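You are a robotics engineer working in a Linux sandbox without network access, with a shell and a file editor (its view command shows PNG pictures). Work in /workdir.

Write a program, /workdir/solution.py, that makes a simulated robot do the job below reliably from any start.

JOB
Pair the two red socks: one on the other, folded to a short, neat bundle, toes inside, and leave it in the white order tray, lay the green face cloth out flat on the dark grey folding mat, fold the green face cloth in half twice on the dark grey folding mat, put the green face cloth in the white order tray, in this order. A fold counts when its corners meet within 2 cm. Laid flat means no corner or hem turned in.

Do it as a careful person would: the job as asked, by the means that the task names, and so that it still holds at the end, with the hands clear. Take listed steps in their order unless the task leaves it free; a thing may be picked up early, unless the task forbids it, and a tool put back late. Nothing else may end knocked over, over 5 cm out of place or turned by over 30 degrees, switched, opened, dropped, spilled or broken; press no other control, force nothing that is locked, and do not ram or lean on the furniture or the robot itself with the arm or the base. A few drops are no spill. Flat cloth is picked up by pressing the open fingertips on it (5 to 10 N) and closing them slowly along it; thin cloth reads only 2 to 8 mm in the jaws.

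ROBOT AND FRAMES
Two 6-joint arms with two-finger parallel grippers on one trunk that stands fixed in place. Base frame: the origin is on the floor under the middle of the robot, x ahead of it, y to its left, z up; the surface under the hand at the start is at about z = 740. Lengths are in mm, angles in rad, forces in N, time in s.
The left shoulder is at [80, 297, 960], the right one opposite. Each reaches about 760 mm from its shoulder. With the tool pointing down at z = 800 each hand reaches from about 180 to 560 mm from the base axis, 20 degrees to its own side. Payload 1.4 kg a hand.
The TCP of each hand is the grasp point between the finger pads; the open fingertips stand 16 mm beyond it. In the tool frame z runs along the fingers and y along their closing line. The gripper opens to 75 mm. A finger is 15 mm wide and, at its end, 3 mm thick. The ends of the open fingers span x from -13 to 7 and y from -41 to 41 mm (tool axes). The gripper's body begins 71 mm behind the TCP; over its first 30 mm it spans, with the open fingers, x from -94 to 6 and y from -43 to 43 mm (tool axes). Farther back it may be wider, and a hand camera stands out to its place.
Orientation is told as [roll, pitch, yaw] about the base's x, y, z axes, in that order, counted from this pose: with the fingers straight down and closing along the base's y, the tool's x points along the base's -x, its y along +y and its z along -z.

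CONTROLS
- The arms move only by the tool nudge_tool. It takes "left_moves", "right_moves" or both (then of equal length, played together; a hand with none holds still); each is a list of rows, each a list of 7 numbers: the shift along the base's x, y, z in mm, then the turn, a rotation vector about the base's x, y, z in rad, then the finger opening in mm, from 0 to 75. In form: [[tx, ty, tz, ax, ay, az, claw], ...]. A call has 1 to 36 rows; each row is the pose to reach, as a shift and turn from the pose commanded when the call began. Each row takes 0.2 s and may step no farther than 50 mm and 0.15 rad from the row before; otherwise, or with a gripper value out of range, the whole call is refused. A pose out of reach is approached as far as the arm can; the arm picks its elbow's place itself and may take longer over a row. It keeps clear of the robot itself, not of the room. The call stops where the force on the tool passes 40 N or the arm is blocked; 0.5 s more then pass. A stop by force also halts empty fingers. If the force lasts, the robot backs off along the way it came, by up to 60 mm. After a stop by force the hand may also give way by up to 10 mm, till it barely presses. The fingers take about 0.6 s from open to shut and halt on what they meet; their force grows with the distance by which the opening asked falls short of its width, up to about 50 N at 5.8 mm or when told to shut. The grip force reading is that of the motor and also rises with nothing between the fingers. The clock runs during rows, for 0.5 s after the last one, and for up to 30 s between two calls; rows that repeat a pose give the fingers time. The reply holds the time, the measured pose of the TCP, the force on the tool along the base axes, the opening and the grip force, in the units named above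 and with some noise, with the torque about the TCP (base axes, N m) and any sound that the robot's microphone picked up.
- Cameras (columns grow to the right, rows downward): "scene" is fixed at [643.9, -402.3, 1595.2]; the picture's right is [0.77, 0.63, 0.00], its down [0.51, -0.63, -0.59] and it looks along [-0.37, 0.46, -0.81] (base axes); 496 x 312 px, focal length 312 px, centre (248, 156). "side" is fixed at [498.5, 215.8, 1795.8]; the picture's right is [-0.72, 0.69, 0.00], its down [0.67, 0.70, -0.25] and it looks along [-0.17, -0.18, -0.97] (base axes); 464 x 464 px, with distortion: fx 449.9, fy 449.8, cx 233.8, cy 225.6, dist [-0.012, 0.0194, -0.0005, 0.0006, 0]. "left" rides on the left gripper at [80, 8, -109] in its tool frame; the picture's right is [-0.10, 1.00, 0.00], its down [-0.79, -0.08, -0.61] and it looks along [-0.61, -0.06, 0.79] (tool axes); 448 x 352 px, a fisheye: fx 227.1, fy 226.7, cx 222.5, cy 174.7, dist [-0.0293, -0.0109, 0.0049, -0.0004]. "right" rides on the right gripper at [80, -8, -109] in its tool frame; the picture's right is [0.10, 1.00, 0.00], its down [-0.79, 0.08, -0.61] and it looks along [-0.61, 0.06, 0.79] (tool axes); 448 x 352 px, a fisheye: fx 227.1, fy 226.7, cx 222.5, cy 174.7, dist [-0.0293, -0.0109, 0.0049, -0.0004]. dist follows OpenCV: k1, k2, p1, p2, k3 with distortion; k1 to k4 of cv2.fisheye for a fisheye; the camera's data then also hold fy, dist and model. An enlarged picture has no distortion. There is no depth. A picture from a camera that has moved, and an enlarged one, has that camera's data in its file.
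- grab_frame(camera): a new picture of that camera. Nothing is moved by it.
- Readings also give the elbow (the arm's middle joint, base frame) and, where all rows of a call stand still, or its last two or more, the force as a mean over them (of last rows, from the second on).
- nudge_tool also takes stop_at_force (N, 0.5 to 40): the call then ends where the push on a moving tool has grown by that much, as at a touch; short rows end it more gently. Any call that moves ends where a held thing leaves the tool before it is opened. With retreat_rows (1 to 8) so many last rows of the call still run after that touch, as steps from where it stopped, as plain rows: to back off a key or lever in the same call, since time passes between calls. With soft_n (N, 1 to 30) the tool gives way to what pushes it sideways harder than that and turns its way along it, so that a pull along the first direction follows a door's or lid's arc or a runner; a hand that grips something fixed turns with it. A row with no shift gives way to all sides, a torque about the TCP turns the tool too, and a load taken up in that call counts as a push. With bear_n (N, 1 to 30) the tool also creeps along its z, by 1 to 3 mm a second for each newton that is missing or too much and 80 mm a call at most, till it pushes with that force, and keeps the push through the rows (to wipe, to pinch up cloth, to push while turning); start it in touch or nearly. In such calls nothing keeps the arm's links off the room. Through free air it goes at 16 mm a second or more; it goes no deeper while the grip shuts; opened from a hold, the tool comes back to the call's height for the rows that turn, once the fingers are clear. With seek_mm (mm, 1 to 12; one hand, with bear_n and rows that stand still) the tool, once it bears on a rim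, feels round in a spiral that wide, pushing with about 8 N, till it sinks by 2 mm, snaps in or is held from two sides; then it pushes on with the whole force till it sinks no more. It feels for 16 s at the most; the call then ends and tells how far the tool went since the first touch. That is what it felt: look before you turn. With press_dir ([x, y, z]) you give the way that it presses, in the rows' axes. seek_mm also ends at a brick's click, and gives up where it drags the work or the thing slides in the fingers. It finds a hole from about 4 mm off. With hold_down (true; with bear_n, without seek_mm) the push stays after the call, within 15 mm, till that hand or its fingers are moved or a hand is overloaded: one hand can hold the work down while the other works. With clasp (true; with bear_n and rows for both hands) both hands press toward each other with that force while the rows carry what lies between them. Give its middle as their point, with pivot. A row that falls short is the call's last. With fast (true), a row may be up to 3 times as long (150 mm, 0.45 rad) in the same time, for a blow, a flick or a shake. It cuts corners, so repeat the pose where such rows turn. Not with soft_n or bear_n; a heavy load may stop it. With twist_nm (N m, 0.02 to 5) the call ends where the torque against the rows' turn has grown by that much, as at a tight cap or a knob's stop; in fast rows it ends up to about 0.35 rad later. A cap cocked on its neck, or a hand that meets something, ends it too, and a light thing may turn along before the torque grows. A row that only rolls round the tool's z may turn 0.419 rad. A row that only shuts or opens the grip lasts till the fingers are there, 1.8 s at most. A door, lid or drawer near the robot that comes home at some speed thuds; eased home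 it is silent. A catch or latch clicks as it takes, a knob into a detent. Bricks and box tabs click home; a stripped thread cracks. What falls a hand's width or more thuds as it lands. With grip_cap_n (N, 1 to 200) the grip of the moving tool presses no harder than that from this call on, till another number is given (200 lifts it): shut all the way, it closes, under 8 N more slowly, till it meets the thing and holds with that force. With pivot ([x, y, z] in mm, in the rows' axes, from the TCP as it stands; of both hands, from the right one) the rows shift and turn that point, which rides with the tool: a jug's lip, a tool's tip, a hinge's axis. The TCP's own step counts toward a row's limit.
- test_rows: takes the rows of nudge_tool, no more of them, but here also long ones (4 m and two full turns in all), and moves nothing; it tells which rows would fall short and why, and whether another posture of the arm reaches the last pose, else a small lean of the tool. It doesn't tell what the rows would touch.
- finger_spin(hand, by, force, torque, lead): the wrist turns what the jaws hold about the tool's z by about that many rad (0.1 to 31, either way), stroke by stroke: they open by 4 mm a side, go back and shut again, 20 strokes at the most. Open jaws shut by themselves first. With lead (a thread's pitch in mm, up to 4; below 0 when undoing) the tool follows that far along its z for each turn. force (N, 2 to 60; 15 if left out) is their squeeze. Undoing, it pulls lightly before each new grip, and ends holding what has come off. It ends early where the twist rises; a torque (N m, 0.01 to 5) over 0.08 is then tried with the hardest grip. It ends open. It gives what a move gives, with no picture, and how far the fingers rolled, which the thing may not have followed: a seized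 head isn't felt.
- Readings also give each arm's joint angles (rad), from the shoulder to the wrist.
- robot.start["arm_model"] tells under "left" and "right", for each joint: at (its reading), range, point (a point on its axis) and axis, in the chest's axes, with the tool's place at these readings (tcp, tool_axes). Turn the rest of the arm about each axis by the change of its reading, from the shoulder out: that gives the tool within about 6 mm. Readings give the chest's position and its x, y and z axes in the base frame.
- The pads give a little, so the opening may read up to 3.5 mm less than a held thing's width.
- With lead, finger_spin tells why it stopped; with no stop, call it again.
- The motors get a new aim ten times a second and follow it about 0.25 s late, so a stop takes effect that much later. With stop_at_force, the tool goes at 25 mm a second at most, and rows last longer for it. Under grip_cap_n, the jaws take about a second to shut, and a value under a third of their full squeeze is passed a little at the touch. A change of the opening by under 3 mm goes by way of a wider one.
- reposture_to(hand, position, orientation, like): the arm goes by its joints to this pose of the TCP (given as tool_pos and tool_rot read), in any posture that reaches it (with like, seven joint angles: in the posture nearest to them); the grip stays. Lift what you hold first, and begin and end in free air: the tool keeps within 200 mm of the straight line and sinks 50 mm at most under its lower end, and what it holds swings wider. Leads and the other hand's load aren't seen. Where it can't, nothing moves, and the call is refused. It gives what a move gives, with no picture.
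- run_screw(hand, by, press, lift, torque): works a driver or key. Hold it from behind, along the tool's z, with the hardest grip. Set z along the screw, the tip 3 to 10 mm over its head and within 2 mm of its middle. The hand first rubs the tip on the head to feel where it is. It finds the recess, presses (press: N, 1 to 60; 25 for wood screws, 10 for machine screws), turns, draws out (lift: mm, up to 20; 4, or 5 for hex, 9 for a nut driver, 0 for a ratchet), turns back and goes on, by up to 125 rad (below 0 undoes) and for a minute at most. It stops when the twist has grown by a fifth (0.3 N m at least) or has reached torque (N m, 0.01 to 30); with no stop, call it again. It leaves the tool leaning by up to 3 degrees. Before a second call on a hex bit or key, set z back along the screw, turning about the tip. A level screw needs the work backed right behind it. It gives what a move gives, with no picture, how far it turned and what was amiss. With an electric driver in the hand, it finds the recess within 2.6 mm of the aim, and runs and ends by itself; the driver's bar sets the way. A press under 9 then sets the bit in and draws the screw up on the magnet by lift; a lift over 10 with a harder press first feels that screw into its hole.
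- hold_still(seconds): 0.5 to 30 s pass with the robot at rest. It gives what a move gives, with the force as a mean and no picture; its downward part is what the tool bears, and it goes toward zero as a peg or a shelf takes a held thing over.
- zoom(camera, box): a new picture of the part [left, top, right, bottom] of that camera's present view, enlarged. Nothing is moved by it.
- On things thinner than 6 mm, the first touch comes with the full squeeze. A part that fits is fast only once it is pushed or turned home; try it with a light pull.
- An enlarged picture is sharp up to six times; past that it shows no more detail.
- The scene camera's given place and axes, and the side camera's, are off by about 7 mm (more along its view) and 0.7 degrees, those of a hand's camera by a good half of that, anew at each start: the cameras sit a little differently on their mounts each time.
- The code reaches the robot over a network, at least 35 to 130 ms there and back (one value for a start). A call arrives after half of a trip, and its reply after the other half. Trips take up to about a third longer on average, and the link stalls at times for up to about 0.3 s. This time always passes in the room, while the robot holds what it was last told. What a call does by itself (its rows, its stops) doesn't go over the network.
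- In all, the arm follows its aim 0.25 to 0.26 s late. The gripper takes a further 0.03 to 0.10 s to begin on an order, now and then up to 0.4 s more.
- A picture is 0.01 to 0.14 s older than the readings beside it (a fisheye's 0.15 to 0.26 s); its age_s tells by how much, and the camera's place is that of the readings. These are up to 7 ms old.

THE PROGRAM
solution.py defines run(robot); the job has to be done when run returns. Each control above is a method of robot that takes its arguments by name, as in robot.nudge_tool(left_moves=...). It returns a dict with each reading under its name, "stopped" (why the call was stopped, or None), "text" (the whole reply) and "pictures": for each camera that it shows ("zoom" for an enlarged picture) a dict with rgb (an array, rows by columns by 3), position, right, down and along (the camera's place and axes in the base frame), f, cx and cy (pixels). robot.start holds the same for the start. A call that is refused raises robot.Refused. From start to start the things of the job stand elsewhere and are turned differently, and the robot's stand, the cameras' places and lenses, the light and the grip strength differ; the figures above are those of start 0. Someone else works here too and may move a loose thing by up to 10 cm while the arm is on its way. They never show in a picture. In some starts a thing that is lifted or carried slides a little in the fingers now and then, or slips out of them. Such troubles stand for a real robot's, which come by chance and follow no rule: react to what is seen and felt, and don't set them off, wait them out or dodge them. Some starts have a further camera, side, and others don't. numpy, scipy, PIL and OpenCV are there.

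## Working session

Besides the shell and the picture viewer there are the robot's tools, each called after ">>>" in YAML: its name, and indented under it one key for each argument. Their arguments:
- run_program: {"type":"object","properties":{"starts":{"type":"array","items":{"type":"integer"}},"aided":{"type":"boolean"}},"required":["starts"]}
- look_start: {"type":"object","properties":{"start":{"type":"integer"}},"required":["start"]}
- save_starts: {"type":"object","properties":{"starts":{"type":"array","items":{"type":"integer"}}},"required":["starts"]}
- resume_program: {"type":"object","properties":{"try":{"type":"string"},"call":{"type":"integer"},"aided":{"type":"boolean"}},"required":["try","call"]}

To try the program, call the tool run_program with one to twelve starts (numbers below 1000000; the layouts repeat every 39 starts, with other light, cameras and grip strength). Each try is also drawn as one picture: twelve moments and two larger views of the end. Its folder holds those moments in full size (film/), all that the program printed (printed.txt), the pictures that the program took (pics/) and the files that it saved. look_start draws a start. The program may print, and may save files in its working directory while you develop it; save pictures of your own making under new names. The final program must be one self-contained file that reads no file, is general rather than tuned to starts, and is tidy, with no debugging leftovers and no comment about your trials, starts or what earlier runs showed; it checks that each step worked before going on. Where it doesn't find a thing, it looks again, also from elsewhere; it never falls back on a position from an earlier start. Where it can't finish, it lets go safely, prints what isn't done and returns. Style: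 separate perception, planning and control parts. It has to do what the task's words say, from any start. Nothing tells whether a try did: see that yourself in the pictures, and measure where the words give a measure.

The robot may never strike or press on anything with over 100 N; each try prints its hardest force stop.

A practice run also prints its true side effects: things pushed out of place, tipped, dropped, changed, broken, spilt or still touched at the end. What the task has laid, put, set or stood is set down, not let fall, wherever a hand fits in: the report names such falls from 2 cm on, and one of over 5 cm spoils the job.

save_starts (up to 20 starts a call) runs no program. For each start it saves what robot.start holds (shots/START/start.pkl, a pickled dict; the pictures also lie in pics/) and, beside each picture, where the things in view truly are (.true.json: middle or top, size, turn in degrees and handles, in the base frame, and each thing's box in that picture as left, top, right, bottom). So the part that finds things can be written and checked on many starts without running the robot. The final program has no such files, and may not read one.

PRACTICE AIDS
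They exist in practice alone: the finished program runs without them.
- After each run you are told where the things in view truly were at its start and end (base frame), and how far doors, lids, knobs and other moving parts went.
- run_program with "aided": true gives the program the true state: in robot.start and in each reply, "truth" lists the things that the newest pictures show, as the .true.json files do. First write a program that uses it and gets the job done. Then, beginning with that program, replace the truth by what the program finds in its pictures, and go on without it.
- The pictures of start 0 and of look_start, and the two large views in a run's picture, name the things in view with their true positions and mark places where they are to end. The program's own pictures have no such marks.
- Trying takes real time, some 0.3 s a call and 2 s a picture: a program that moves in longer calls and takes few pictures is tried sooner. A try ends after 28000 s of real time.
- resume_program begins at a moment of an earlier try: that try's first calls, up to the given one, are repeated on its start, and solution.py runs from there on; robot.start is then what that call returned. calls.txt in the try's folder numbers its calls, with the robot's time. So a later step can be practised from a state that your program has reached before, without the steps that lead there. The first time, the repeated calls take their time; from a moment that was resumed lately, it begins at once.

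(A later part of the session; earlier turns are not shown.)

```bash
cd /workdir; sed -n 78,135p src/p4_plan.py; cat src/p3_cloth.py src/p3_eyes.py
```

```text
        tilts = turn(np.multiply.outer(sorted(np.arange(-25, 65) * 0.02, key=abs), np.cross(UP, inward))) @ tool.R
        points = tool.p + (tool.R - tilts) @ TIP
        for pull in range(0, 200, 5):
            _, slack, roll = chain.solve(Pose(points + pull * inward, tilts), as_read=True)
            fits = (slack > 0.07) & (np.abs(roll) < chain.most_roll - 0.02)
            if fits.any():
                tool = Pose(points[fits.argmax()] + pull * inward, tilts[fits.argmax()])
                break
        for _ in range(20):
            lack = -self._off_robot(chain.balls(tool))
            if lack < 1:
                break
            tool = Pose(tool.p + [lack, 0, 0], tool.R)
        return tool

    def costs(self, hand, wish):
        """The cost of meeting the wish, for each yaw and lean; infinite where it cannot be done."""
        chain, (point, R) = self.chains[hand], tip_pose(Grip(wish.p, *np.meshgrid(YAWS, LEANS, indexing="ij"), wish.tilt))
        tool = tool_at(Pose(point, R))
        outward = unit((tool.p - chain.base) * [1, 1, 0])
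        strays = (25 * UP, -8 * UP, level(wish.span) / 2 + 6 * outward - 14 * UP)
        slack = np.min([chain.solve(Pose(tool.p + stray, R))[1] for stray in strays], axis=0)
        slack = np.minimum(slack, chain.most_roll - 0.15 - np.abs(chain.solve(tool)[2]))
        balls = chain.balls(tool)
        room = np.min([self._off_robot(balls), self._off_bench(balls) - 14,
                       self._off_tray(Pose(point, R), wish.span) - self.caution], axis=0)
        cost = (LEANS - 0.1) ** 2 + 0.3 * np.exp(-np.maximum(slack, 0) / 0.12) + 0.3 * np.exp(-np.maximum(room, 0) / 12)
        return np.where((slack > 0.1) & (room > 0), cost + wish.yaws[:, None], np.inf)

    def hold(self, wishes):
        """The best Grips that meet each hand's wish, and their cost."""
        options = {}
        for hand, wish in wishes.items():
            cost = self.costs(hand, wish)
            best = np.argsort(cost, axis=None)[:120 if len(wishes) > 1 else 1]
            yaws, leans = np.unravel_index(best, cost.shape)
            options[hand] = (cost[yaws, leans], Grip(wish.p, YAWS[yaws], LEANS[leans], wish.tilt))
        total = next(iter(options.values()))[0]
        if len(wishes) > 1:
            left, right = (self.chains[hand].balls(tool_at(tip_pose(options[hand][1]))) for hand in wishes)
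            apart = np.array([(length(one[:, None, None] - right) - Kinematics.RADII[:, None, None]
                               - Kinematics.RADII).min((0, 2)) for one in left])
            total = np.add.outer(*(cost for cost, _ in options.values()))
            total = np.where(apart > 0, total + 0.6 * np.exp(-np.maximum(apart, 0) / 15), np.inf)
        chosen = np.unravel_index(total.argmin(), total.shape)
        return {hand: grip._replace(yaw=grip.yaw[k], lean=grip.lean[k])
                for (hand, (_, grip)), k in zip(options.items(), chosen)}, total.min()

    def carry(self, picks, places, ends, stiffness=3.0):
        """A Plan for taking something as the picks wish and setting it down as the places do.

        For each hand and each yaw of taking, ends holds the yaw of setting down that wrings the thing least.
        """
        wrung = {hand: stiffness * (YAWS - end[:, None]) ** 2 for hand, end in ends.items()}
        later = {hand: (self.costs(hand, wish).min(1) + wrung[hand]).min(1) for hand, wish in places.items()}
        first, cost = self.hold({hand: wish._replace(yaws=wish.yaws + later[hand]) for hand, wish in picks.items()})
        if np.isinf(cost):
            return NO_PLAN


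# ======================================================================================
# Perception: the face cloth
# ======================================================================================

Corner = namedtuple("Corner", "p inward angle score")


def evenly(outline, step=1.0):
    """A closed outline, smoothed a little and sampled at equal steps."""
    points = ndimage.gaussian_filter1d(outline, 1.2, axis=0, mode="wrap")
    points = np.vstack([points, points[:1]])
    along = np.r_[0, np.cumsum(length(np.diff(points, axis=0)))]
    return np.stack([np.interp(np.arange(0, along[-1], step), along, values) for values in points.T], -1)


def find_corners(outline):
    """The outline's outward bends, each scored by how much it looks like a corner of the cloth."""
    def bend(reach):
        return wrap(heading(np.roll(outline, -reach, 0) - outline) - heading(outline - np.roll(outline, reach, 0)))

    sharp = bend(8) + bend(18)
    corners = []
    for peak in np.nonzero((sharp == ndimage.maximum_filter1d(sharp, 25, mode="wrap")) & (sharp > 0.9))[0]:
        lines, runs = [], []
        for sign in (-1, 1):
            side = outline[(peak + sign * np.arange(4, 150)) % len(outline)]
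            way = np.linalg.svd(side[:24] - side[:24].mean(0))[2][0]
            way = way * np.sign(way @ (side[23] - side[0]))
            astray = np.abs((side - side[:24].mean(0)) @ left_of(way)) > 1.5 + 0.08 * np.arange(len(side))
            lines.append((side[:24].mean(0), way))
            runs.append(astray.argmax() if astray.any() else len(side))
        (a, way_a), (b, way_b) = lines
        angle = np.arccos(np.clip(way_a @ way_b, -1, 1))
        point, blunt = outline[peak], 10.0
        if 0.3 < angle < 2.6:
            crossing = a + way_a * np.linalg.solve(np.c_[way_a, -way_b], b - a)[0]
            blunt = length(crossing - point)
            point = crossing if blunt < 6 else point
        score = np.exp(-((angle - np.pi / 2) / 0.4) ** 2 - (max(blunt - 2.5, 0) / 3) ** 2)
        corners.append(Corner(point, unit(way_a + way_b), angle, score * np.prod(1 - np.exp(-np.array(runs) / 35))))
    return corners


class Sight:
    """One thing as a picture shows it, mapped onto the plane that it lies in."""

    def __init__(self, grid, top, mask, z, colour):
        self.grid, self.top, self.mask, self.z, self.colour = grid, top, ndimage.binary_fill_holes(mask), z, colour
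        self.alike = (self.mask | colour(top)).astype(np.float32)
        self.outline = evenly(grid.outline(self.mask))
        self.points = grid.xy[self.mask]
        self.centre = self.points.mean(0)
        self.area = len(self.points) * grid.cell ** 2

    def covers(self, xy):
        """Whether the thing, or another of its colour, covers the points."""
        columns, rows = np.moveaxis(self.grid.cells(xy), -1, 0)
        return ndimage.map_coordinates(self.alike, [rows, columns], order=1)

    def rim(self, way):
        """The point of the outline that lies the given way from the centre."""
        return self.outline[(unit(self.outline - self.centre) @ way).argmax()]

    def shade(self):
        """Brightness against its surroundings within the thing, as a log ratio; creases show dark."""
        inside = cv2.erode(self.mask.astype(np.uint8), np.ones((7, 7))).astype(np.float32)
        light = np.log(colours(self.top, 1.0)[2])
        around = cv2.GaussianBlur(light * inside, (0, 0), 14) / (cv2.GaussianBlur(inside, (0, 0), 14) + 1e-6)
        return (light - around) * inside


def four_corners(outline):
    """The four-sided figure that the outline's straight sides make, anticlockwise from the near right."""
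    corners = Rect.around(outline).corners
    corners = np.roll(corners, -np.argmin(unit(corners - np.roll(corners, -1, 0))[:, 0]), 0)
    for _ in range(2):
        ends = []
        for a, b in zip(corners, np.roll(corners, -1, 0)):
            way = unit(b - a)
            along, aside = (outline - a) @ way, (outline - a) @ left_of(way)
            side = (np.abs(aside) < 25) & (along > 15) & (along < length(b - a) - 15)
            if side.sum() < 10:
                return corners
            slope, offset = np.polyfit(along[side], aside[side], 1)
            ends.append((a + offset * left_of(way), way + slope * left_of(way)))
        corners = np.array([p + u * np.linalg.solve(np.c_[u, -v], q - p)[0]
                            for (p, u), (q, v) in zip(ends, ends[-1:] + ends[:-1])])
    return corners


def is_folded(sight, corners, folds):
    """Whether the cloth lies smooth, in the shape that it has after so many true folds."""
    sides = length(corners - np.roll(corners, -1, 0))
    cut_off = cKDTree(sight.outline).query(corners)[0].max()
    if folds == 0:
        return sides.min() > 265 and np.ptp(sides) < 13 and cut_off < 10 and (sight.shade() < -0.08).sum() < 900
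    deep, wide = sides[::2], sides[1::2]
    if folds == 1:
        return 125 < deep.min() and deep.max() < 156 and 262 < wide.min() and wide.max() < 302 and cut_off < 25
    return 120 < sides.min() and sides.max() < 166 and cut_off < 30


def drift(view, sight, point, reach=27):
    """How far from the sight a hand's picture shows the thing around a point, and the share that still differs."""
    grid = Grid(point[:2] - 90, point[:2] + 90, 1.5)
    top = grid.warp(view, sight.z)
    seen = sight.colour(top)
    known = (length(grid.xy - point[:2]) < 85) & (view.pixels(at_height(grid.xy, sight.z))[..., 1] < 150)
    known &= top.max(2) > 0
    xy, seen = grid.xy[known], seen[known]

    def differs(shift):
        return np.abs(sight.covers(xy - shift) - seen).mean()

    best = np.zeros(2)
    for step in (reach / 3, reach / 9, reach / 27):
        best = min((best + step * np.array(s) for s in product(range(-2, 3), repeat=2)),
                   key=lambda shift: differs(shift) + 4e-5 * shift @ shift)
    return best, differs(best)


# ======================================================================================
# Perception: looking for things
# ======================================================================================

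LOOKOUTS = (("left", (470, 330, 1080)), ("right", (470, -270, 1080)), ("left", (470, 60, 1080)))


def box_points(low, high, height=0.0):
    return np.array(list(product((low[0], high[0]), (low[1], high[1]), (MAT_Z, MAT_Z + height))))


class Eyes:
    """Finds things on the bench: with the fixed cameras and, failing that, with a raised hand's camera."""

    def __init__(self, body):
        self.body = body
        self.doubted = False

    def _views(self):
        for camera in self.body.fixed:
            yield camera, self.body.picture(camera)
        for hand, place in LOOKOUTS:
            with suppress(Setback):
                self.body.move({hand: [Way(place, tool_axes(0.0, 0.6))]}, rest=4)
            view = self.body.picture(hand)
            self.body.park([hand])
            yield hand, view

    def calibrate(self):
        """Finds the mat and measures the cameras' and the hands' errors against it."""
        body, shots = self.body, []
        mat = next(filter(None, (find_mat(view) for _, view in self._views())), None)
        if mat is None:
            raise Unfinished("the folding mat was not found")
        for camera in body.fixed:
            view = body.raw_close_up(camera, box_points(mat.corners.min(0) - 30, mat.corners.max(0) + 30))
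            shots.append(Shot(camera, view))
        for ahead, aside, z, yaw, lean in ((-70, 150, 930, -0.3, 0.2), (-70, 160, 825, -0.8, 0.0),
                                           (-40, 130, 825, 0.5, 0.1), (90, 140, 830, -0.3, 0.5)):
            ways = {}
            for hand, arm in body.arms.items():
                reach = mat.centre + [ahead, aside * SIDE[hand]] - arm.chain.base[:2]
                place = arm.chain.base[:2] + unit(reach) * min(length(reach), 460 + 200 * lean)
                ways[hand] = [Way(at_height(place, z), tool_axes(yaw * SIDE[hand], lean))]
            with suppress(Setback):
                body.move(ways, rest=4)
            for hand, arm in body.arms.items():
                view = body.raw_picture(hand)
                tips = find_fingertips(view, arm.read, arm.opening)
                shots.append(Shot(hand, view, arm.read, arm.jacobian, tips, arm.opening))
        calibration = Calibration(body.plain, body.space.chains, mat)
        calibration.fit(shots)
        body.use(calibration)
        body.park()

    def mat(self):
        """Looks for the mat again, in case it has been moved; it lies bare."""
        known, seen = self.body.calibration.mat, find_mat(self.body.picture(self.body.fixed[0]))
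        if seen and abs(seen.long - known.long) + abs(seen.wide - known.wide) < 25 < length(seen.centre - known.centre):
            self.body.calibration.mat = seen

    def tray(self):
        """Finds the tray; the hands are empty."""
        for _, view in self._views():
            tray = find_tray(view, self.body.space.tray)
            if tray:
                self.body.space.tray = tray
                return tray
        raise Unfinished("the order tray was not found")

    def tray_shift(self):
        """How far the tray has been moved since it was last seen; the hands may be at work."""
        last = self.body.space.tray
        tray = find_tray(self.body.picture(self.body.fixed[0]), last)
        if tray is None or length(tray.centre - last.centre) < 12:
            return np.zeros(3)
        self.body.space.tray = tray
        return level(tray.centre - last.centre)

    def find(self, colour, name, z):
        """The Sights of the things of a colour, largest first, mapped at the height z."""
        coarse = Grid(BENCH.low, BENCH.xy[-1, -1], 3.0)
        for camera, view in self._views():
            found = parts(colour(coarse.warp(view, z)), 400)
            if found:
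                points = coarse.xy[np.any(found, 0)]
                low, high = points.min(0) - 25, points.max(0) + 25
                if camera not in HANDS:
                    view = self.body.close_up(camera, box_points(low, high, 15))
                grid = Grid(low, high, 1.0)
                top = grid.warp(view, z)
                found = parts(opened(colour(top), 3), 3000)
                if found:
                    return [Sight(grid, top, mask, z, colour) for mask in found]
        raise Unfinished(f"{name} could not be found")

    def from_above(self, sight):
        """The same thing as a hand's camera shows it from above, where nothing hides or distorts its outline."""
        body, (hand, pose) = self.body, self.body.space.lookout(sight.outline)
        grid = Grid(sight.outline.min(0) - 30, sight.outline.max(0) + 30, 1.0)
        body.move({hand: [Way(at_height(pose.p, max(pose.p[2], 920)), pose.R), Way(*pose)]}, speed=240, rest=3)
        wide = body.picture(hand)
        close = body.close_up(hand, at_height(sight.outline + 22 * unit(sight.outline - sight.centre), MAT_Z), wide)
        body.park([hand])
        top = grid.warp(squared_up(close, wide, body.calibration.mat), sight.z)
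        found = parts(opened(sight.colour(top), 3), 0.5 * sight.area)
        if not found:
            raise Setback("the fabric is not where it was")
        return Sight(grid, top, found[0], sight.z, sight.colour)

    def recheck(self, sight, grips):
        """The grips, corrected by what each hovering hand sees. A thing that has been moved is looked for anew."""
        drifts = {hand: drift(self.body.picture(hand), sight, grip.p) for hand, grip in grips.items()}
        self.doubted = not self.doubted and any(differs > 0.12 or length(shift) > 22 for shift, differs in drifts.values())
        if self.doubted:
            raise Setback("the fabric is not where it was")
        return {hand: grips[hand]._replace(p=grips[hand].p + level(shift) * (differs < 0.07))
                for hand, (shift, differs) in drifts.items()}
```

```bash
cd /workdir; cat src/p5_control.py src/p2_socks.py; cat dev/trace_job.py dev/sol_job.py dev/f2.py
```

```text
# ======================================================================================
# Control
# ======================================================================================

STIFFNESS = np.array([70.0, 70.0, 70.0, 30.0, 30.0, 10.0]) * 1000      # of the joints, N mm / rad

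Way = namedtuple("Way", "p R gap", defaults=(None, None, None))


def between(a, b, share):
    return Pose(a.p + share * (b.p - a.p), turn(share * turn_vector(b.R @ a.R.T)) @ a.R)


def rows_needed(a, b, step, twist):
    return max(length(b.p - a.p) / step, length(turn_vector(b.R @ a.R.T)) / twist, 0.1)


class Arm:
    """One arm: its readings, its commanded pose, and both as true poses of the fingertips."""

    def __init__(self, hand, start):
        self.hand = hand
        self.chain = Kinematics(start["arm_model"][hand], np.array(start["chest position"]))
        self.calibration = None
        self.update(start)
        self.command, self.gap, self.sunk = self.read, 75.0, np.zeros(6)

    def update(self, reply):
        rotation = Rotation.from_euler("xyz", reply[self.hand + "_tool_rot"]).as_matrix()
        self.read = Pose(np.array(reply[self.hand + "_tool_pos"]), rotation @ tool_axes(0))
        self.jacobian = self.chain.jacobian(self.read)
        self.opening, self.push = reply[self.hand + "_finger_gap"], reply[self.hand + "_contact_force"][2]

    def _true_tip(self, tool):
        if self.calibration:
            tool = self.calibration.true_tool(self.hand, tool, self.chain.jacobian(tool))
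        return Pose(tool.p + tool.R @ TIP, tool.R)

    @property
    def tip(self):
        """Where the fingertips are."""
        return self._true_tip(self.read)

    @property
    def aim(self):
        """Where the fingertips are told to be."""
        return self._true_tip(self.command)

    def command_for(self, tip):
        command = tool = tool_at(tip)
        for _ in range(2 if self.calibration else 0):
            shift, twist = self.calibration.tool_error(self.hand, self.chain.jacobian(command))
            command = Pose(tool.p - shift, twist.T @ tool.R)
        return command

    def give(self, force):
        """The shift and turn by which the command must lead the tool to push straight down so hard."""
        push = -force * UP
        return self.jacobian @ (self.jacobian.T @ np.r_[push, np.cross(self.read.R @ TIP, push)] / STIFFNESS)


class Body:
    """Moves the hands and takes pictures, all in the calibrated frame."""

    def __init__(self, robot):
        self.robot = robot
        self.arms = {hand: Arm(hand, robot.start) for hand in HANDS}
        self.space = Space({hand: arm.chain for hand, arm in self.arms.items()})
        self.plain = {name: View(picture) for name, picture in robot.start["pictures"].items()}
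        self.fixed = sorted(self.plain.keys() - HANDS, key=lambda name: self.plain[name].axes[2, 2])   # steepest first
        self.calibration = None

    def use(self, calibration):
        self.calibration = calibration
        for hand, arm in self.arms.items():
            arm.calibration, arm.chain.shift = calibration, calibration.arm_shift(hand)

    def _play(self, rows, **options):
        """Plays rows of (commanded pose, opening) for each hand."""
        for first in range(0, len(next(iter(rows.values()))), 36):
            moves = {}
            for hand in rows:
                start = self.arms[hand].command
                moves[hand + "_moves"] = [np.r_[pose.p - start.p, turn_vector(pose.R @ start.R.T), gap].tolist()
                                          for pose, gap in rows[hand][first:first + 36]]
            try:
                reply = self.robot.nudge_tool(**moves, **options)
            except self.robot.Refused as refusal:
                raise Setback(refusal) from None
            problem = reply["stopped"] or next((key for key in reply if "out of reach" in key), None)
            for hand, arm in self.arms.items():
                arm.update(reply)
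                if hand in rows:
                    arm.command, arm.gap = rows[hand][first:first + 36][-1]
                    if problem:
                        arm.command, arm.sunk = arm.read, np.zeros(6)
            if problem:
                blocked = "force" in problem or "blocked" in problem
                raise (Blocked if blocked else OutOfReach if "reach" in problem else Setback)(problem)

    def move(self, ways, speed=220.0, rest=0):
        """Leads each hand through its list of Ways, in step with the other; what a Way omits is kept."""
        rows = {hand: [(self.arms[hand].command, self.arms[hand].gap)] for hand in ways}
        aims = {hand: self.arms[hand].aim for hand in ways}
        legs = list(zip(*ways.values()))
        for leg, leg_speed in zip(legs, np.broadcast_to(speed, len(legs))):
            spans = {}
            for hand, way in zip(ways, leg):
                aims[hand] = Pose(aims[hand].p if way.p is None else np.asarray(way.p, float),
                                  aims[hand].R if way.R is None else way.R)
                start, gap = rows[hand][-1]
                goal = self.space.eased(hand, self.arms[hand].command_for(aims[hand]))
                spans[hand] = (start, goal, gap, gap if way.gap is None else way.gap)
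            count = int(np.ceil(max(max(rows_needed(a, b, 0.2 * leg_speed, 0.13), abs(to - gap) / leg_speed * 5)
                                    for a, b, gap, to in spans.values())))
            for share in np.arange(1, count + 1) / count:
                poses = {hand: self.space.eased(hand, between(a, b, share)) for hand, (a, b, _, _) in spans.items()}
                pieces = int(np.ceil(max(rows_needed(rows[hand][-1][0], poses[hand], 49, 0.147) for hand in ways)))
                for hand, (_, _, gap, to) in spans.items():
                    last = rows[hand][-1][0]
                    rows[hand] += [(between(last, poses[hand], (k + 1) / pieces), gap + share * (to - gap))
                                   for k in range(pieces)]
        self._play({hand: r[1:] + r[-1:] * rest for hand, r in rows.items()})

    def shift(self, shifts, gap=None, **options):
        self.move({hand: [Way(self.arms[hand].aim.p + shift, None, gap)] for hand, shift in shifts.items()}, **options)

    def close_in(self, targets, tries=1):
        """Goes on by what the fingertips still lack of the targets, which makes up for the soft joints."""
        for _ in range(tries):
            self.shift({hand: target - self.arms[hand].tip.p for hand, target in targets.items()}, speed=100)
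            if all(length((target - self.arms[hand].tip.p)[:2]) < 3 for hand, target in targets.items()):
                return

    def press(self, force, hands, gap=None, rows=2, slides=None, **options):
        """Sets the downward push of the soft arms and leads the fingers to the gap."""
        plan = {}
        for hand in hands:
            arm = self.arms[hand]
            give = arm.give(force) - arm.sunk
            arm.sunk = arm.sunk + give
            plan[arm] = (give + np.r_[slides[hand] if slides else (0, 0), 0, 0, 0, 0], arm.gap if gap is None else gap)
            rows = max(rows, int(np.ceil(length(give[:3]) / 20)))
        self._play({arm.hand: [(Pose(arm.command.p + give[:3] * k / rows + UP * ((rows - k) % 2) * 1.5,
                                     turn(give[3:] * k / rows) @ arm.command.R), arm.gap + (to - arm.gap) * k / rows)
                               for k in range(1, rows + 1)] for arm, (give, to) in plan.items()}, **options)

    def wait(self, seconds):
        reply = self.robot.hold_still(seconds=seconds)
        for arm in self.arms.values():
            arm.update(reply)

    def _in_turn(self, ways, points, far_first):
        """Moves hands that work close to each other one after the other."""
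        if len(ways) == 1 or points["left"][1] - points["right"][1] > 200:
            self.move(ways, rest=2)
            return
        for hand in sorted(ways, key=lambda hand: points[hand][0], reverse=far_first):
            self.move({hand: ways[hand]}, rest=2)

    def hover(self, grips, gap, height=75.0):
        """Brings the open hands over their grips."""
        ways = {}
        for hand, grip in grips.items():
            p, tip = self.arms[hand].aim.p, tip_pose(grip)
            ways[hand] = [Way(at_height(p, max(p[2], 850))), Way(at_height(tip.p, 860), tip.R, gap),
                          Way(tip.p + height * UP, tip.R)]
        self._in_turn(ways, {hand: grip.p for hand, grip in grips.items()}, True)

    def touch(self, grips, force=6.0):
        """Presses the open fingertips on the fabric."""
        ends = {hand: grip.p + UP * (np.abs(tip_pose(grip).R[2, :2]) @ [6, self.arms[hand].gap / 2])
                for hand, grip in grips.items()}
        self.move({hand: [Way(end + 21 * UP, tip_pose(grips[hand]).R)] for hand, end in ends.items()}, rest=1)
        self.close_in(ends)
        if any(self.arms[hand].tip.p[2] > MAT_Z + 30 for hand in grips):
            raise Blocked("the fingers have met something")
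        self.press(force, grips)
        too_hard = [hand for hand in grips if self.arms[hand].push > force + 9]
        if too_hard:
            self.shift(dict.fromkeys(too_hard, 3 * UP))

    def pinch(self, slides, force=6.0):
        """Closes the pressed fingertips slowly along the fabric, then firms the grip and eases the push."""
        with suppress(OutOfReach):
            self.press(force, slides, 0, 7, slides, grip_cap_n=200)
        with suppress(OutOfReach):
            self.press(0, slides, grip_cap_n=45)

    def holds(self, hand, thick=THINNEST):
        return self.arms[hand].gap == 0 and self.arms[hand].opening > thick

    def check_hold(self, hands):
        if not all(map(self.holds, hands)):
            raise Setback("the fabric is not in the fingers")

    def park(self, hands=HANDS):
        """Swings the empty hands up and aside, out of the cameras' way; hands that block each other step apart."""
        for _ in range(5):
            places = {hand: self.arms[hand].aim.p for hand in hands}
            with suppress(Setback):
                self._in_turn({hand: [Way(at_height(p, max(p[2], 850))), Way([260, 500 * SIDE[hand], 940], tool_axes(0.0), 40)]
                               for hand, p in places.items()}, places, False)
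                return
            for hand in hands:
                with suppress(Setback):
                    self.shift({hand: np.array([-15, 45 * SIDE[hand], 30])})

    def let_go(self):
        """Sets down on the mat whatever the hands hold, and parks them."""
        holding = [hand for hand in HANDS if self.holds(hand)]
        if len(holding) < len(HANDS):
            empty = [hand for hand in HANDS if hand not in holding]
            with suppress(Setback):
                self.shift(dict.fromkeys(empty, 2 * UP), gap=40)
            self.park(empty)
        for _ in range(3 if holding else 0):
            with suppress(Setback):
                self.move({hand: self._way_down(hand) for hand in holding}, speed=150, rest=1)
                break
        if holding:
            with suppress(Setback):
                self.shift(dict.fromkeys(holding, 2 * UP), gap=45, speed=100)
            self.park(holding)

    def _way_down(self, hand):
        """The way to the nearest point well on the mat and off the tray; what hangs from the hand trails."""
        mat, p = self.calibration.mat, self.arms[hand].tip.p
        spots = Grid(mat.centre - 130, mat.centre + 130, 10.0).xy.reshape(-1, 2)
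        spots = spots[self.space.tray.margin(spots) < -60]
        spot = spots[length(spots - p[:2] + [0.4 * (p[2] - MAT_Z), 0]).argmin()]
        over = max(p[2], 930) if self.space.tray.margin(p) > -20 else p[2]
        return [Way(at_height(p, over)), Way(at_height((p[:2] + spot) / 2, over)), Way(at_height(spot, min(p[2], MAT_Z + 20)))]

    def _true(self, camera, view):
        if not self.calibration:
            return view
        arm = self.arms.get(camera)
        return self.calibration.true_view(camera, view, *((arm.read, arm.jacobian) if arm else ()))

    def raw_picture(self, camera):
        return View(self.robot.grab_frame(camera=camera)["pictures"][camera])

    def picture(self, camera):
        return self._true(camera, self.raw_picture(camera))

    def raw_close_up(self, camera, points, wide=None):
        """An enlarged picture that holds the points; for a hand's camera, its present wide view is needed."""
        wide = wide or self._true(camera, self.plain[camera])
        pixels, size = wide.pixels(points), np.array(wide.rgb.shape[1::-1])
        low, high = np.clip(pixels.min(0), 0, size - 20), np.clip(pixels.max(0), 20, size)
        box = np.r_[low, np.maximum(high, low + 20)].round().astype(int).tolist()
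        return View(self.robot.zoom(camera=camera, box=box)["pictures"]["zoom"])

    def close_up(self, camera, points, wide=None):
        return self._true(camera, self.raw_close_up(camera, points, wide))


# ======================================================================================
# Perception: socks
# ======================================================================================

class Sock(namedtuple("Sock", "toe heel cuff width points")):
    """A sock lying flat: its middle line from the toe by the heel to the cuff, and the points it covers."""

    @property
    def foot(self):
        return length(self.heel - self.toe)

    @property
    def size(self):
        return self.foot + length(self.cuff - self.heel)

    @property
    def bulge(self):
        """The way in which the heel stands out."""
        aside = left_of(unit(self.cuff - self.toe))
        return aside * np.sign(aside @ (self.heel - self.toe))

    def at(self, s):
        """The point so far from the toe, and the way to the cuff there."""
        way = unit(self.heel - self.toe) if s < self.foot else unit(self.cuff - self.heel)
        return self.heel + (s - self.foot) * way, way


def read_sock(sight, cuffward=None):
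    """Fits a bent middle line to a strip. Its cuff is the end that lies cuffward or, that unknown, the blunter one."""
    points, cell = sight.grid.xy[::2, ::2][sight.mask[::2, ::2]], 2 * sight.grid.cell
    pairs = cKDTree(points).query_pairs(2.3 * cell, output_type="ndarray")
    graph = sparse.coo_matrix((length(points[pairs[:, 0]] - points[pairs[:, 1]]), pairs.T), (len(points),) * 2)
    far = dijkstra(graph, False, 0)
    for _ in range(2):
        near, far = far, dijkstra(graph, False, np.where(np.isfinite(far), far, 0).argmax())
    share = near / (near + far)
    ends = []
    for half in (share, 1 - share):
        outer, inner = (points[(half > low) & (half < low + 0.12)].mean(0) for low in (0.14, 0.28))
        way, limb = unit(outer - inner), points[half < 0.42]
        for _ in range(3):
            along, across = (limb - outer) @ way, (limb - outer) @ left_of(way)
            stations = along.max() - np.linspace(0.12, 0.34, 12) * far[np.isfinite(far)].max()
            slices = [across[np.abs(along - s) < 3] for s in stations]
            known = [(s, (c.min() + c.max()) / 2, np.ptp(c)) for s, c in zip(stations, slices) if len(c)]
            s, middle, width = np.transpose(known)
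            slope, offset = np.polyfit(s, middle, 1)
            outer, way = outer + offset * left_of(way), unit(way + slope * left_of(way))
        along = (limb - outer) @ way
        reach = np.percentile(along, 99.5)
        ends.append(((along > reach - 14).sum() if cuffward is None else way @ cuffward, outer + reach * way, way, np.median(width) + cell))
    (_, toe, toe_way, width), (_, cuff, cuff_way, _) = sorted(ends, key=lambda end: end[0])
    heel = points[np.abs(share - 0.5) < 0.03].mean(0)
    if abs(toe_way @ left_of(cuff_way)) > 0.3:
        crossing = toe + toe_way * np.linalg.solve(np.c_[toe_way, -cuff_way], cuff - toe)[0]
        heel = crossing if length(crossing - heel) < 45 else heel
    return Sock(toe, heel, cuff, width, points)


def is_flat_sock(sight, sock):
    return abs(sock.size / SOCK_LENGTH - 1) < 0.1 and 0.7 < sight.area / (SOCK_LENGTH * SOCK_WIDTH) < 1.15


def is_pair(sight, sock):
    """Whether one sock lies on the other all along, the toes perhaps folded in."""
    return 130 < sock.size < 1.12 * SOCK_LENGTH and sight.area < SOCK_WIDTH * (sock.size + 70)


def is_bundle(sight):
    return Rect.around(sight.outline).long < 150
"""runs the real Job with logging and pictures"""
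import os,pickle,time,traceback
import work as W
from work import *
from hook import Spy,saveimg
def D(P): return f'{P.cost:.1f}'+('' if P.first is None else ''.join(f' {h[0]}{P.first[h].p[:2]}y{np.degrees(P.first[h].yaw):.0f}l{np.degrees(P.first[h].lean):.0f}>{P.last[h].p[:2]}y{np.degrees(P.last[h].yaw):.0f}' for h in P.first))
class Trace:
    def __init__(s,robot,side=True,cached=True,resume=False):
        spy=s.spy=Spy(robot)
        if resume: spy.start=pickle.load(open(f'/workdir/shots/{spy.number if os.path.exists(f"/workdir/shots/{spy.number}") else spy.number%39}/start.pkl','rb'))
        job=s.job=Job(spy); b=s.b=spy.body=job.body; s.k=0; s.cached=cached; s.story=[]; s.last=None; s.views=[]
        if not side: b.fixed=['scene']
        if resume:
            b.use(pickle.load(open(f'/workdir/dev/cal_{spy.number}.pkl','rb'))[0]); b.wait(0.5)
            for a in b.arms.values(): a.command=a.read; a.gap=a.opening if a.opening>20 else 0
        find=job.eyes.find
        def traced_find(colour,name,z):
            if time.time()-spy.t0>s.limit: raise Unfinished('time')
            S=find(colour,name,z); s.flush(); s.k+=1; t=''
            if colour is red_mask:
                for x in S:
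                    r=Rect.around(x.outline); t+=f'[a{x.area/1000:.1f} {r.long:.0f}x{r.wide:.0f}'
                    try: t+=f' s{read_sock(x).size:.0f}]'
                    except Exception as e: t+=' ERR]'
            else:
                q=four_corners(S[0].outline); t=' '.join(f'{v:.0f}' for v in length(q-np.roll(q,-1,0)))+f' t{cKDTree(S[0].outline).query(q)[0].max():.0f} d{(S[0].shade()<-.08).sum()} m{job.mat.margin(q).min():.0f} y{np.degrees(wrap(heading(q[1]-q[0]),np.pi/2)):.0f}'
            spy.log(f'== LOOK {s.k} call {spy.n}',t,'at',S[0].centre,'tray',job.space.tray.centre)
            g=S[0].grid; lo,hi=g.low,g.xy[-1,-1]
            v=b.close_up('side',box_points(lo,hi,15)) if 'side' in b.plain else b.close_up('scene',box_points(lo,hi,15))
            g2=Grid(lo,hi,max(hi-lo)/400); s.last=[g2,np.ascontiguousarray(g2.warp(v,z)[...,::-1]),t,'end']
            if colour is green_mask or True: pickle.dump([(x.grid.low,x.top,np.packbits(x.mask),x.z) for x in S],open(f'look{s.k:02d}.pkl','wb'))
            return S
        job.eyes.find=traced_find
        fa=job.eyes.from_above
        def traced_fa(sight):
            cu=b.close_up; pic=b.picture; got={}
            b.close_up=lambda *a:got.setdefault('zoom',cu(*a)); b.picture=lambda *a:got.setdefault('plain',pic(*a))
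            try: x=fa(sight)
            finally: del b.close_up,b.picture
            if sight.colour is green_mask:
                q=four_corners(x.outline); t=' '.join(f'{v:.0f}' for v in length(q-np.roll(q,-1,0)))+f' t{cKDTree(x.outline).query(q)[0].max():.0f} d{(x.shade()<-.08).sum()}'
            else:
                r=Rect.around(x.outline); t=f'a{x.area/1000:.1f} {r.long:.0f}x{r.wide:.0f}'
            spy.log('== ABOVE',t,'at',x.centre,'off',x.centre-sight.centre)
            pickle.dump(dict(zoom=got['zoom'],plain=got['plain'],mat=job.mat,tray=job.space.tray,folds=job.folds,sock_folds=job.sock_folds,cuffward=job.cuffward,z=x.z,top=x.top,low=x.grid.low,mask=np.packbits(x.mask),story=list(s.story)),open(f'above{s.k:02d}.pkl','wb'))
            g=x.grid; k=400/max(x.top.shape); g2=Grid(g.low,g.xy[-1,-1],1/k); im=cv2.resize(np.ascontiguousarray(x.top[...,::-1]),None,fx=k,fy=k,interpolation=cv2.INTER_CUBIC)
            s.last=[g2,im,t,'end']
            if sight.colour is green_mask and job.spine is not None and x.area<0.4*278**2 and s.inspects: s.inspect(x)
            return x
        job.eyes.from_above=traced_fa
        le=job.handling._leave_edges; park=b.park
        def traced_le(plan,targets,*a):
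            def p2(hands=HANDS):
                if s.releases:
                    for h in hands: b.raw_picture(h)
                    spy.log('released',spy.n)
                park(hands)
            b.park=p2
            try: le(plan,targets,*a)
            finally: del b.park
        job.handling._leave_edges=traced_le; s.releases=False
        for name in('fold','drag','spread','stack','stow','lay_out'): s.wrap(name)
        drift0=W.drift
        def traced_drift(view,sight,point,*a,**k):
            r=drift0(view,sight,point,*a,**k); spy.log('drift',r[0],f'{r[1]:.3f}'); return r
        W.drift=traced_drift
        ts=job.eyes.tray_shift
        def traced_ts():
            d=ts(); spy.log('tray_shift',d)
            if s.snaps:
                p=b.arms['left'].tip.p; v=b.close_up('scene',np.array([p+[x,y,z] for x in(-90,90) for y in(-90,90) for z in(-140,10)])); saveimg(f's{s.k:02d}x_hang',v.rgb)
            return d
        job.eyes.tray_shift=traced_ts; s.snaps=True; s.limit=3300
        ci=b.close_in
        def traced_ci(targets,*a,**k):
            before={h:b.arms[h].tip.p-t for h,t in targets.items()}; ci(targets,*a,**k)
            spy.log('close_in',*[f'{h[0]} {before[h]} > {b.arms[h].tip.p-t}' for h,t in targets.items()])
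        b.close_in=traced_ci
        let=b.let_go
        def traced_let():
            import sys; e=sys.exc_info()[1]; spy.log('SETBACK',e); s.story.append('!'+str(e)[:14].replace('the fabric is ','')+str(e)[14:24]); let()
        b.let_go=traced_let
    inspects=True
    def inspect(s,x):
        job,b=s.job,s.b; q=four_corners(x.outline); tray=job.space.tray.margin(x.centre)>0; way=np.array([1.,0]) if tray else -job.spine
        a,c=max(zip(q,np.roll(q,-1,0)),key=lambda e:left_of(unit(e[0]-e[1]))@way); out=left_of(unit(a-c)); mid=(a+c)/2
        box=np.array([[*(mid+u*left_of(out)+v*out),z] for u in(-88,88) for v in(-45,14) for z in(742,760)])
        if tray: v=b.close_up('scene',box)
        else:
            h='left' if out[1]>0 else 'right'
            with suppress(Setback): b.move({h:[Way(at_height(mid+120*out,900),tool_axes(heading(-out),0.2)),Way(at_height(mid+120*out,815))]},rest=3)
            v=b.close_up(h,box,b.picture(h)); b.park([h])
        u,w=np.meshgrid(np.arange(-88,88,1/3),np.arange(-45,14,1/3)); pts=at_height(mid+u[...,None]*left_of(out)+w[...,None]*out,747); uv=v.pixels(pts).astype(np.float32)
        im=cv2.remap(v.rgb,uv[...,0],uv[...,1],cv2.INTER_CUBIC); im[-6:,::30]=255; saveimg(f'i{s.k:02d}_{"tray" if tray else "mat"}',im)
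    def wrap(s,name):
        f=getattr(s.job.handling,name)
        def g(sight,plan,*a):
            tag=name if name!='fold' else {W.TOE_FOLD.height:'toe',W.CUFF_FOLD.height:'cuff',W.FIRST_FOLD.height:'f1',W.SECOND_FOLD.height:'f2'}.get(plan.style.height,'fold')
            s.spy.log('== DO',tag,D(plan),'edges',*[f'{h[0]}{plan.edges[h].p}>{plan.goals[h].p}' for h in plan.edges]); s.story.append(tag)
            if s.last:
                gr,im=s.last[:2]; s.last[3]=tag; I=lambda p:tuple(int(v) for v in gr.cells(p).round())
                for h in plan.first: cv2.circle(im,I(plan.first[h].p),4,(0,255,255),-1); cv2.circle(im,I(plan.last[h].p),4,(255,255,0),1)
            return f(sight,plan,*a)
        setattr(s.job.handling,name,g)
    def flush(s):
        if s.last:
            g,im,t,tag=s.last; cv2.putText(im,t,(3,im.shape[0]-6),0,.55,(255,255,255),1); cv2.imwrite(f's{s.k:02d}_{tag}.png',im); s.last=None
    def prepare(s):
        f=f'/workdir/dev/cal_{s.spy.number}.pkl'
        if s.cached and os.path.exists(f): s.b.use(pickle.load(open(f,'rb'))[0]); s.b.park()
        else:
            s.job.prepare(); pickle.dump((s.b.calibration,None),open(f,'wb'))
    def step(s,step,moves):
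        try: s.job.keep_at(step,moves,'gave up'); s.story.append('OK'); ok=True
        except Unfinished as e: s.story.append(f'FAIL({e})'); ok=False
        except Exception: s.spy.log(traceback.format_exc()); s.story.append('CRASH'); ok=False
        s.flush(); return ok
    def end(s):
        s.spy.save(); t=f'{s.spy.clock:.0f}s '+' '.join(s.story); s.spy.log('STORY',t); print(t)
import sys; sys.path.insert(0,'/workdir/dev')
from trace_job import *
def run(robot):
    n=Spy(robot).number
    T=Trace(robot,side=n%2==0); T.prepare()
    if T.step(T.job.sock_step,8):
        m=T.job.mat; T.job.eyes.mat()
        if m is not T.job.mat: T.story.append('MATMOVED')
        T.step(T.job.cloth_step,12)
    T.end()
"""f2.py RUN [per]: the packet after the second fold, mapped at the top half's height; yellow: the half before the fold, as it would show"""
import sys; sys.path.insert(0,'/workdir/dev')
from t5 import *
import os,re
def load(f):
    a=pickle.load(open(f,'rb')); a['view']=squared_up(a['zoom'],a['plain'],a['mat']); return a
def sight(a,z):
    g=Grid(a['low'],a['low']+a['top'].shape[1::-1],1.); top=g.warp(a['view'],z); return Sight(g,top,parts(opened(green_mask(top),3),3000)[0],z,green_mask)
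def enhanced(view,g,z):
    im=g.warp(view,z); m=green_mask(im); l=np.log(cv2.GaussianBlur(im.astype(np.float32).mean(2),(0,0),1.2)+3); l=(l-np.median(l[m]))*520+150
    return np.where(m[...,None],np.clip(l,0,255)[...,None],im*[.5,.5,.9]).astype(np.uint8)[...,::-1].copy()
if __name__=='__main__':
  R=[]
  for d in sorted(glob.glob(f'/workdir/runs/{sys.argv[1]}_start*')):
    for f in sorted(glob.glob(d+'/s*_f2.png')):
        k=int(os.path.basename(f)[1:3])
        if not os.path.exists(d+f'/above{k+1:02d}.pkl'): continue
        a,b=load(d+f'/above{k:02d}.pkl'),load(d+f'/above{k+1:02d}.pkl'); A,B=sight(a,746),sight(b,754)
        g=Grid(B.centre-95,B.centre+95,.5); im=enhanced(b['view'],g,754)
        o=b['view'].on_plane(b['view'].pixels(at_height(A.outline,746)),754)
        for p in g.cells(o)[::3]: cv2.circle(im,tuple(int(v) for v in p.round()),1,(0,255,255),-1)
        im[-8:,::20]=255; q=four_corners(B.outline)
        cv2.putText(im,d.split('start')[-1]+' '+' '.join(f'{v:.0f}' for v in length(q-np.roll(q,-1,0))),(110,190),0,.5,(0,255,0),1); R.append(im[:380,:380])
  per=int(sys.argv[2]) if len(sys.argv)>2 else 4
  while len(R)%per: R.append(R[0]*0)
  cv2.imwrite('/workdir/dev/m1.png',np.vstack([np.hstack(R[i:i+per]) for i in range(0,len(R),per)]))
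```

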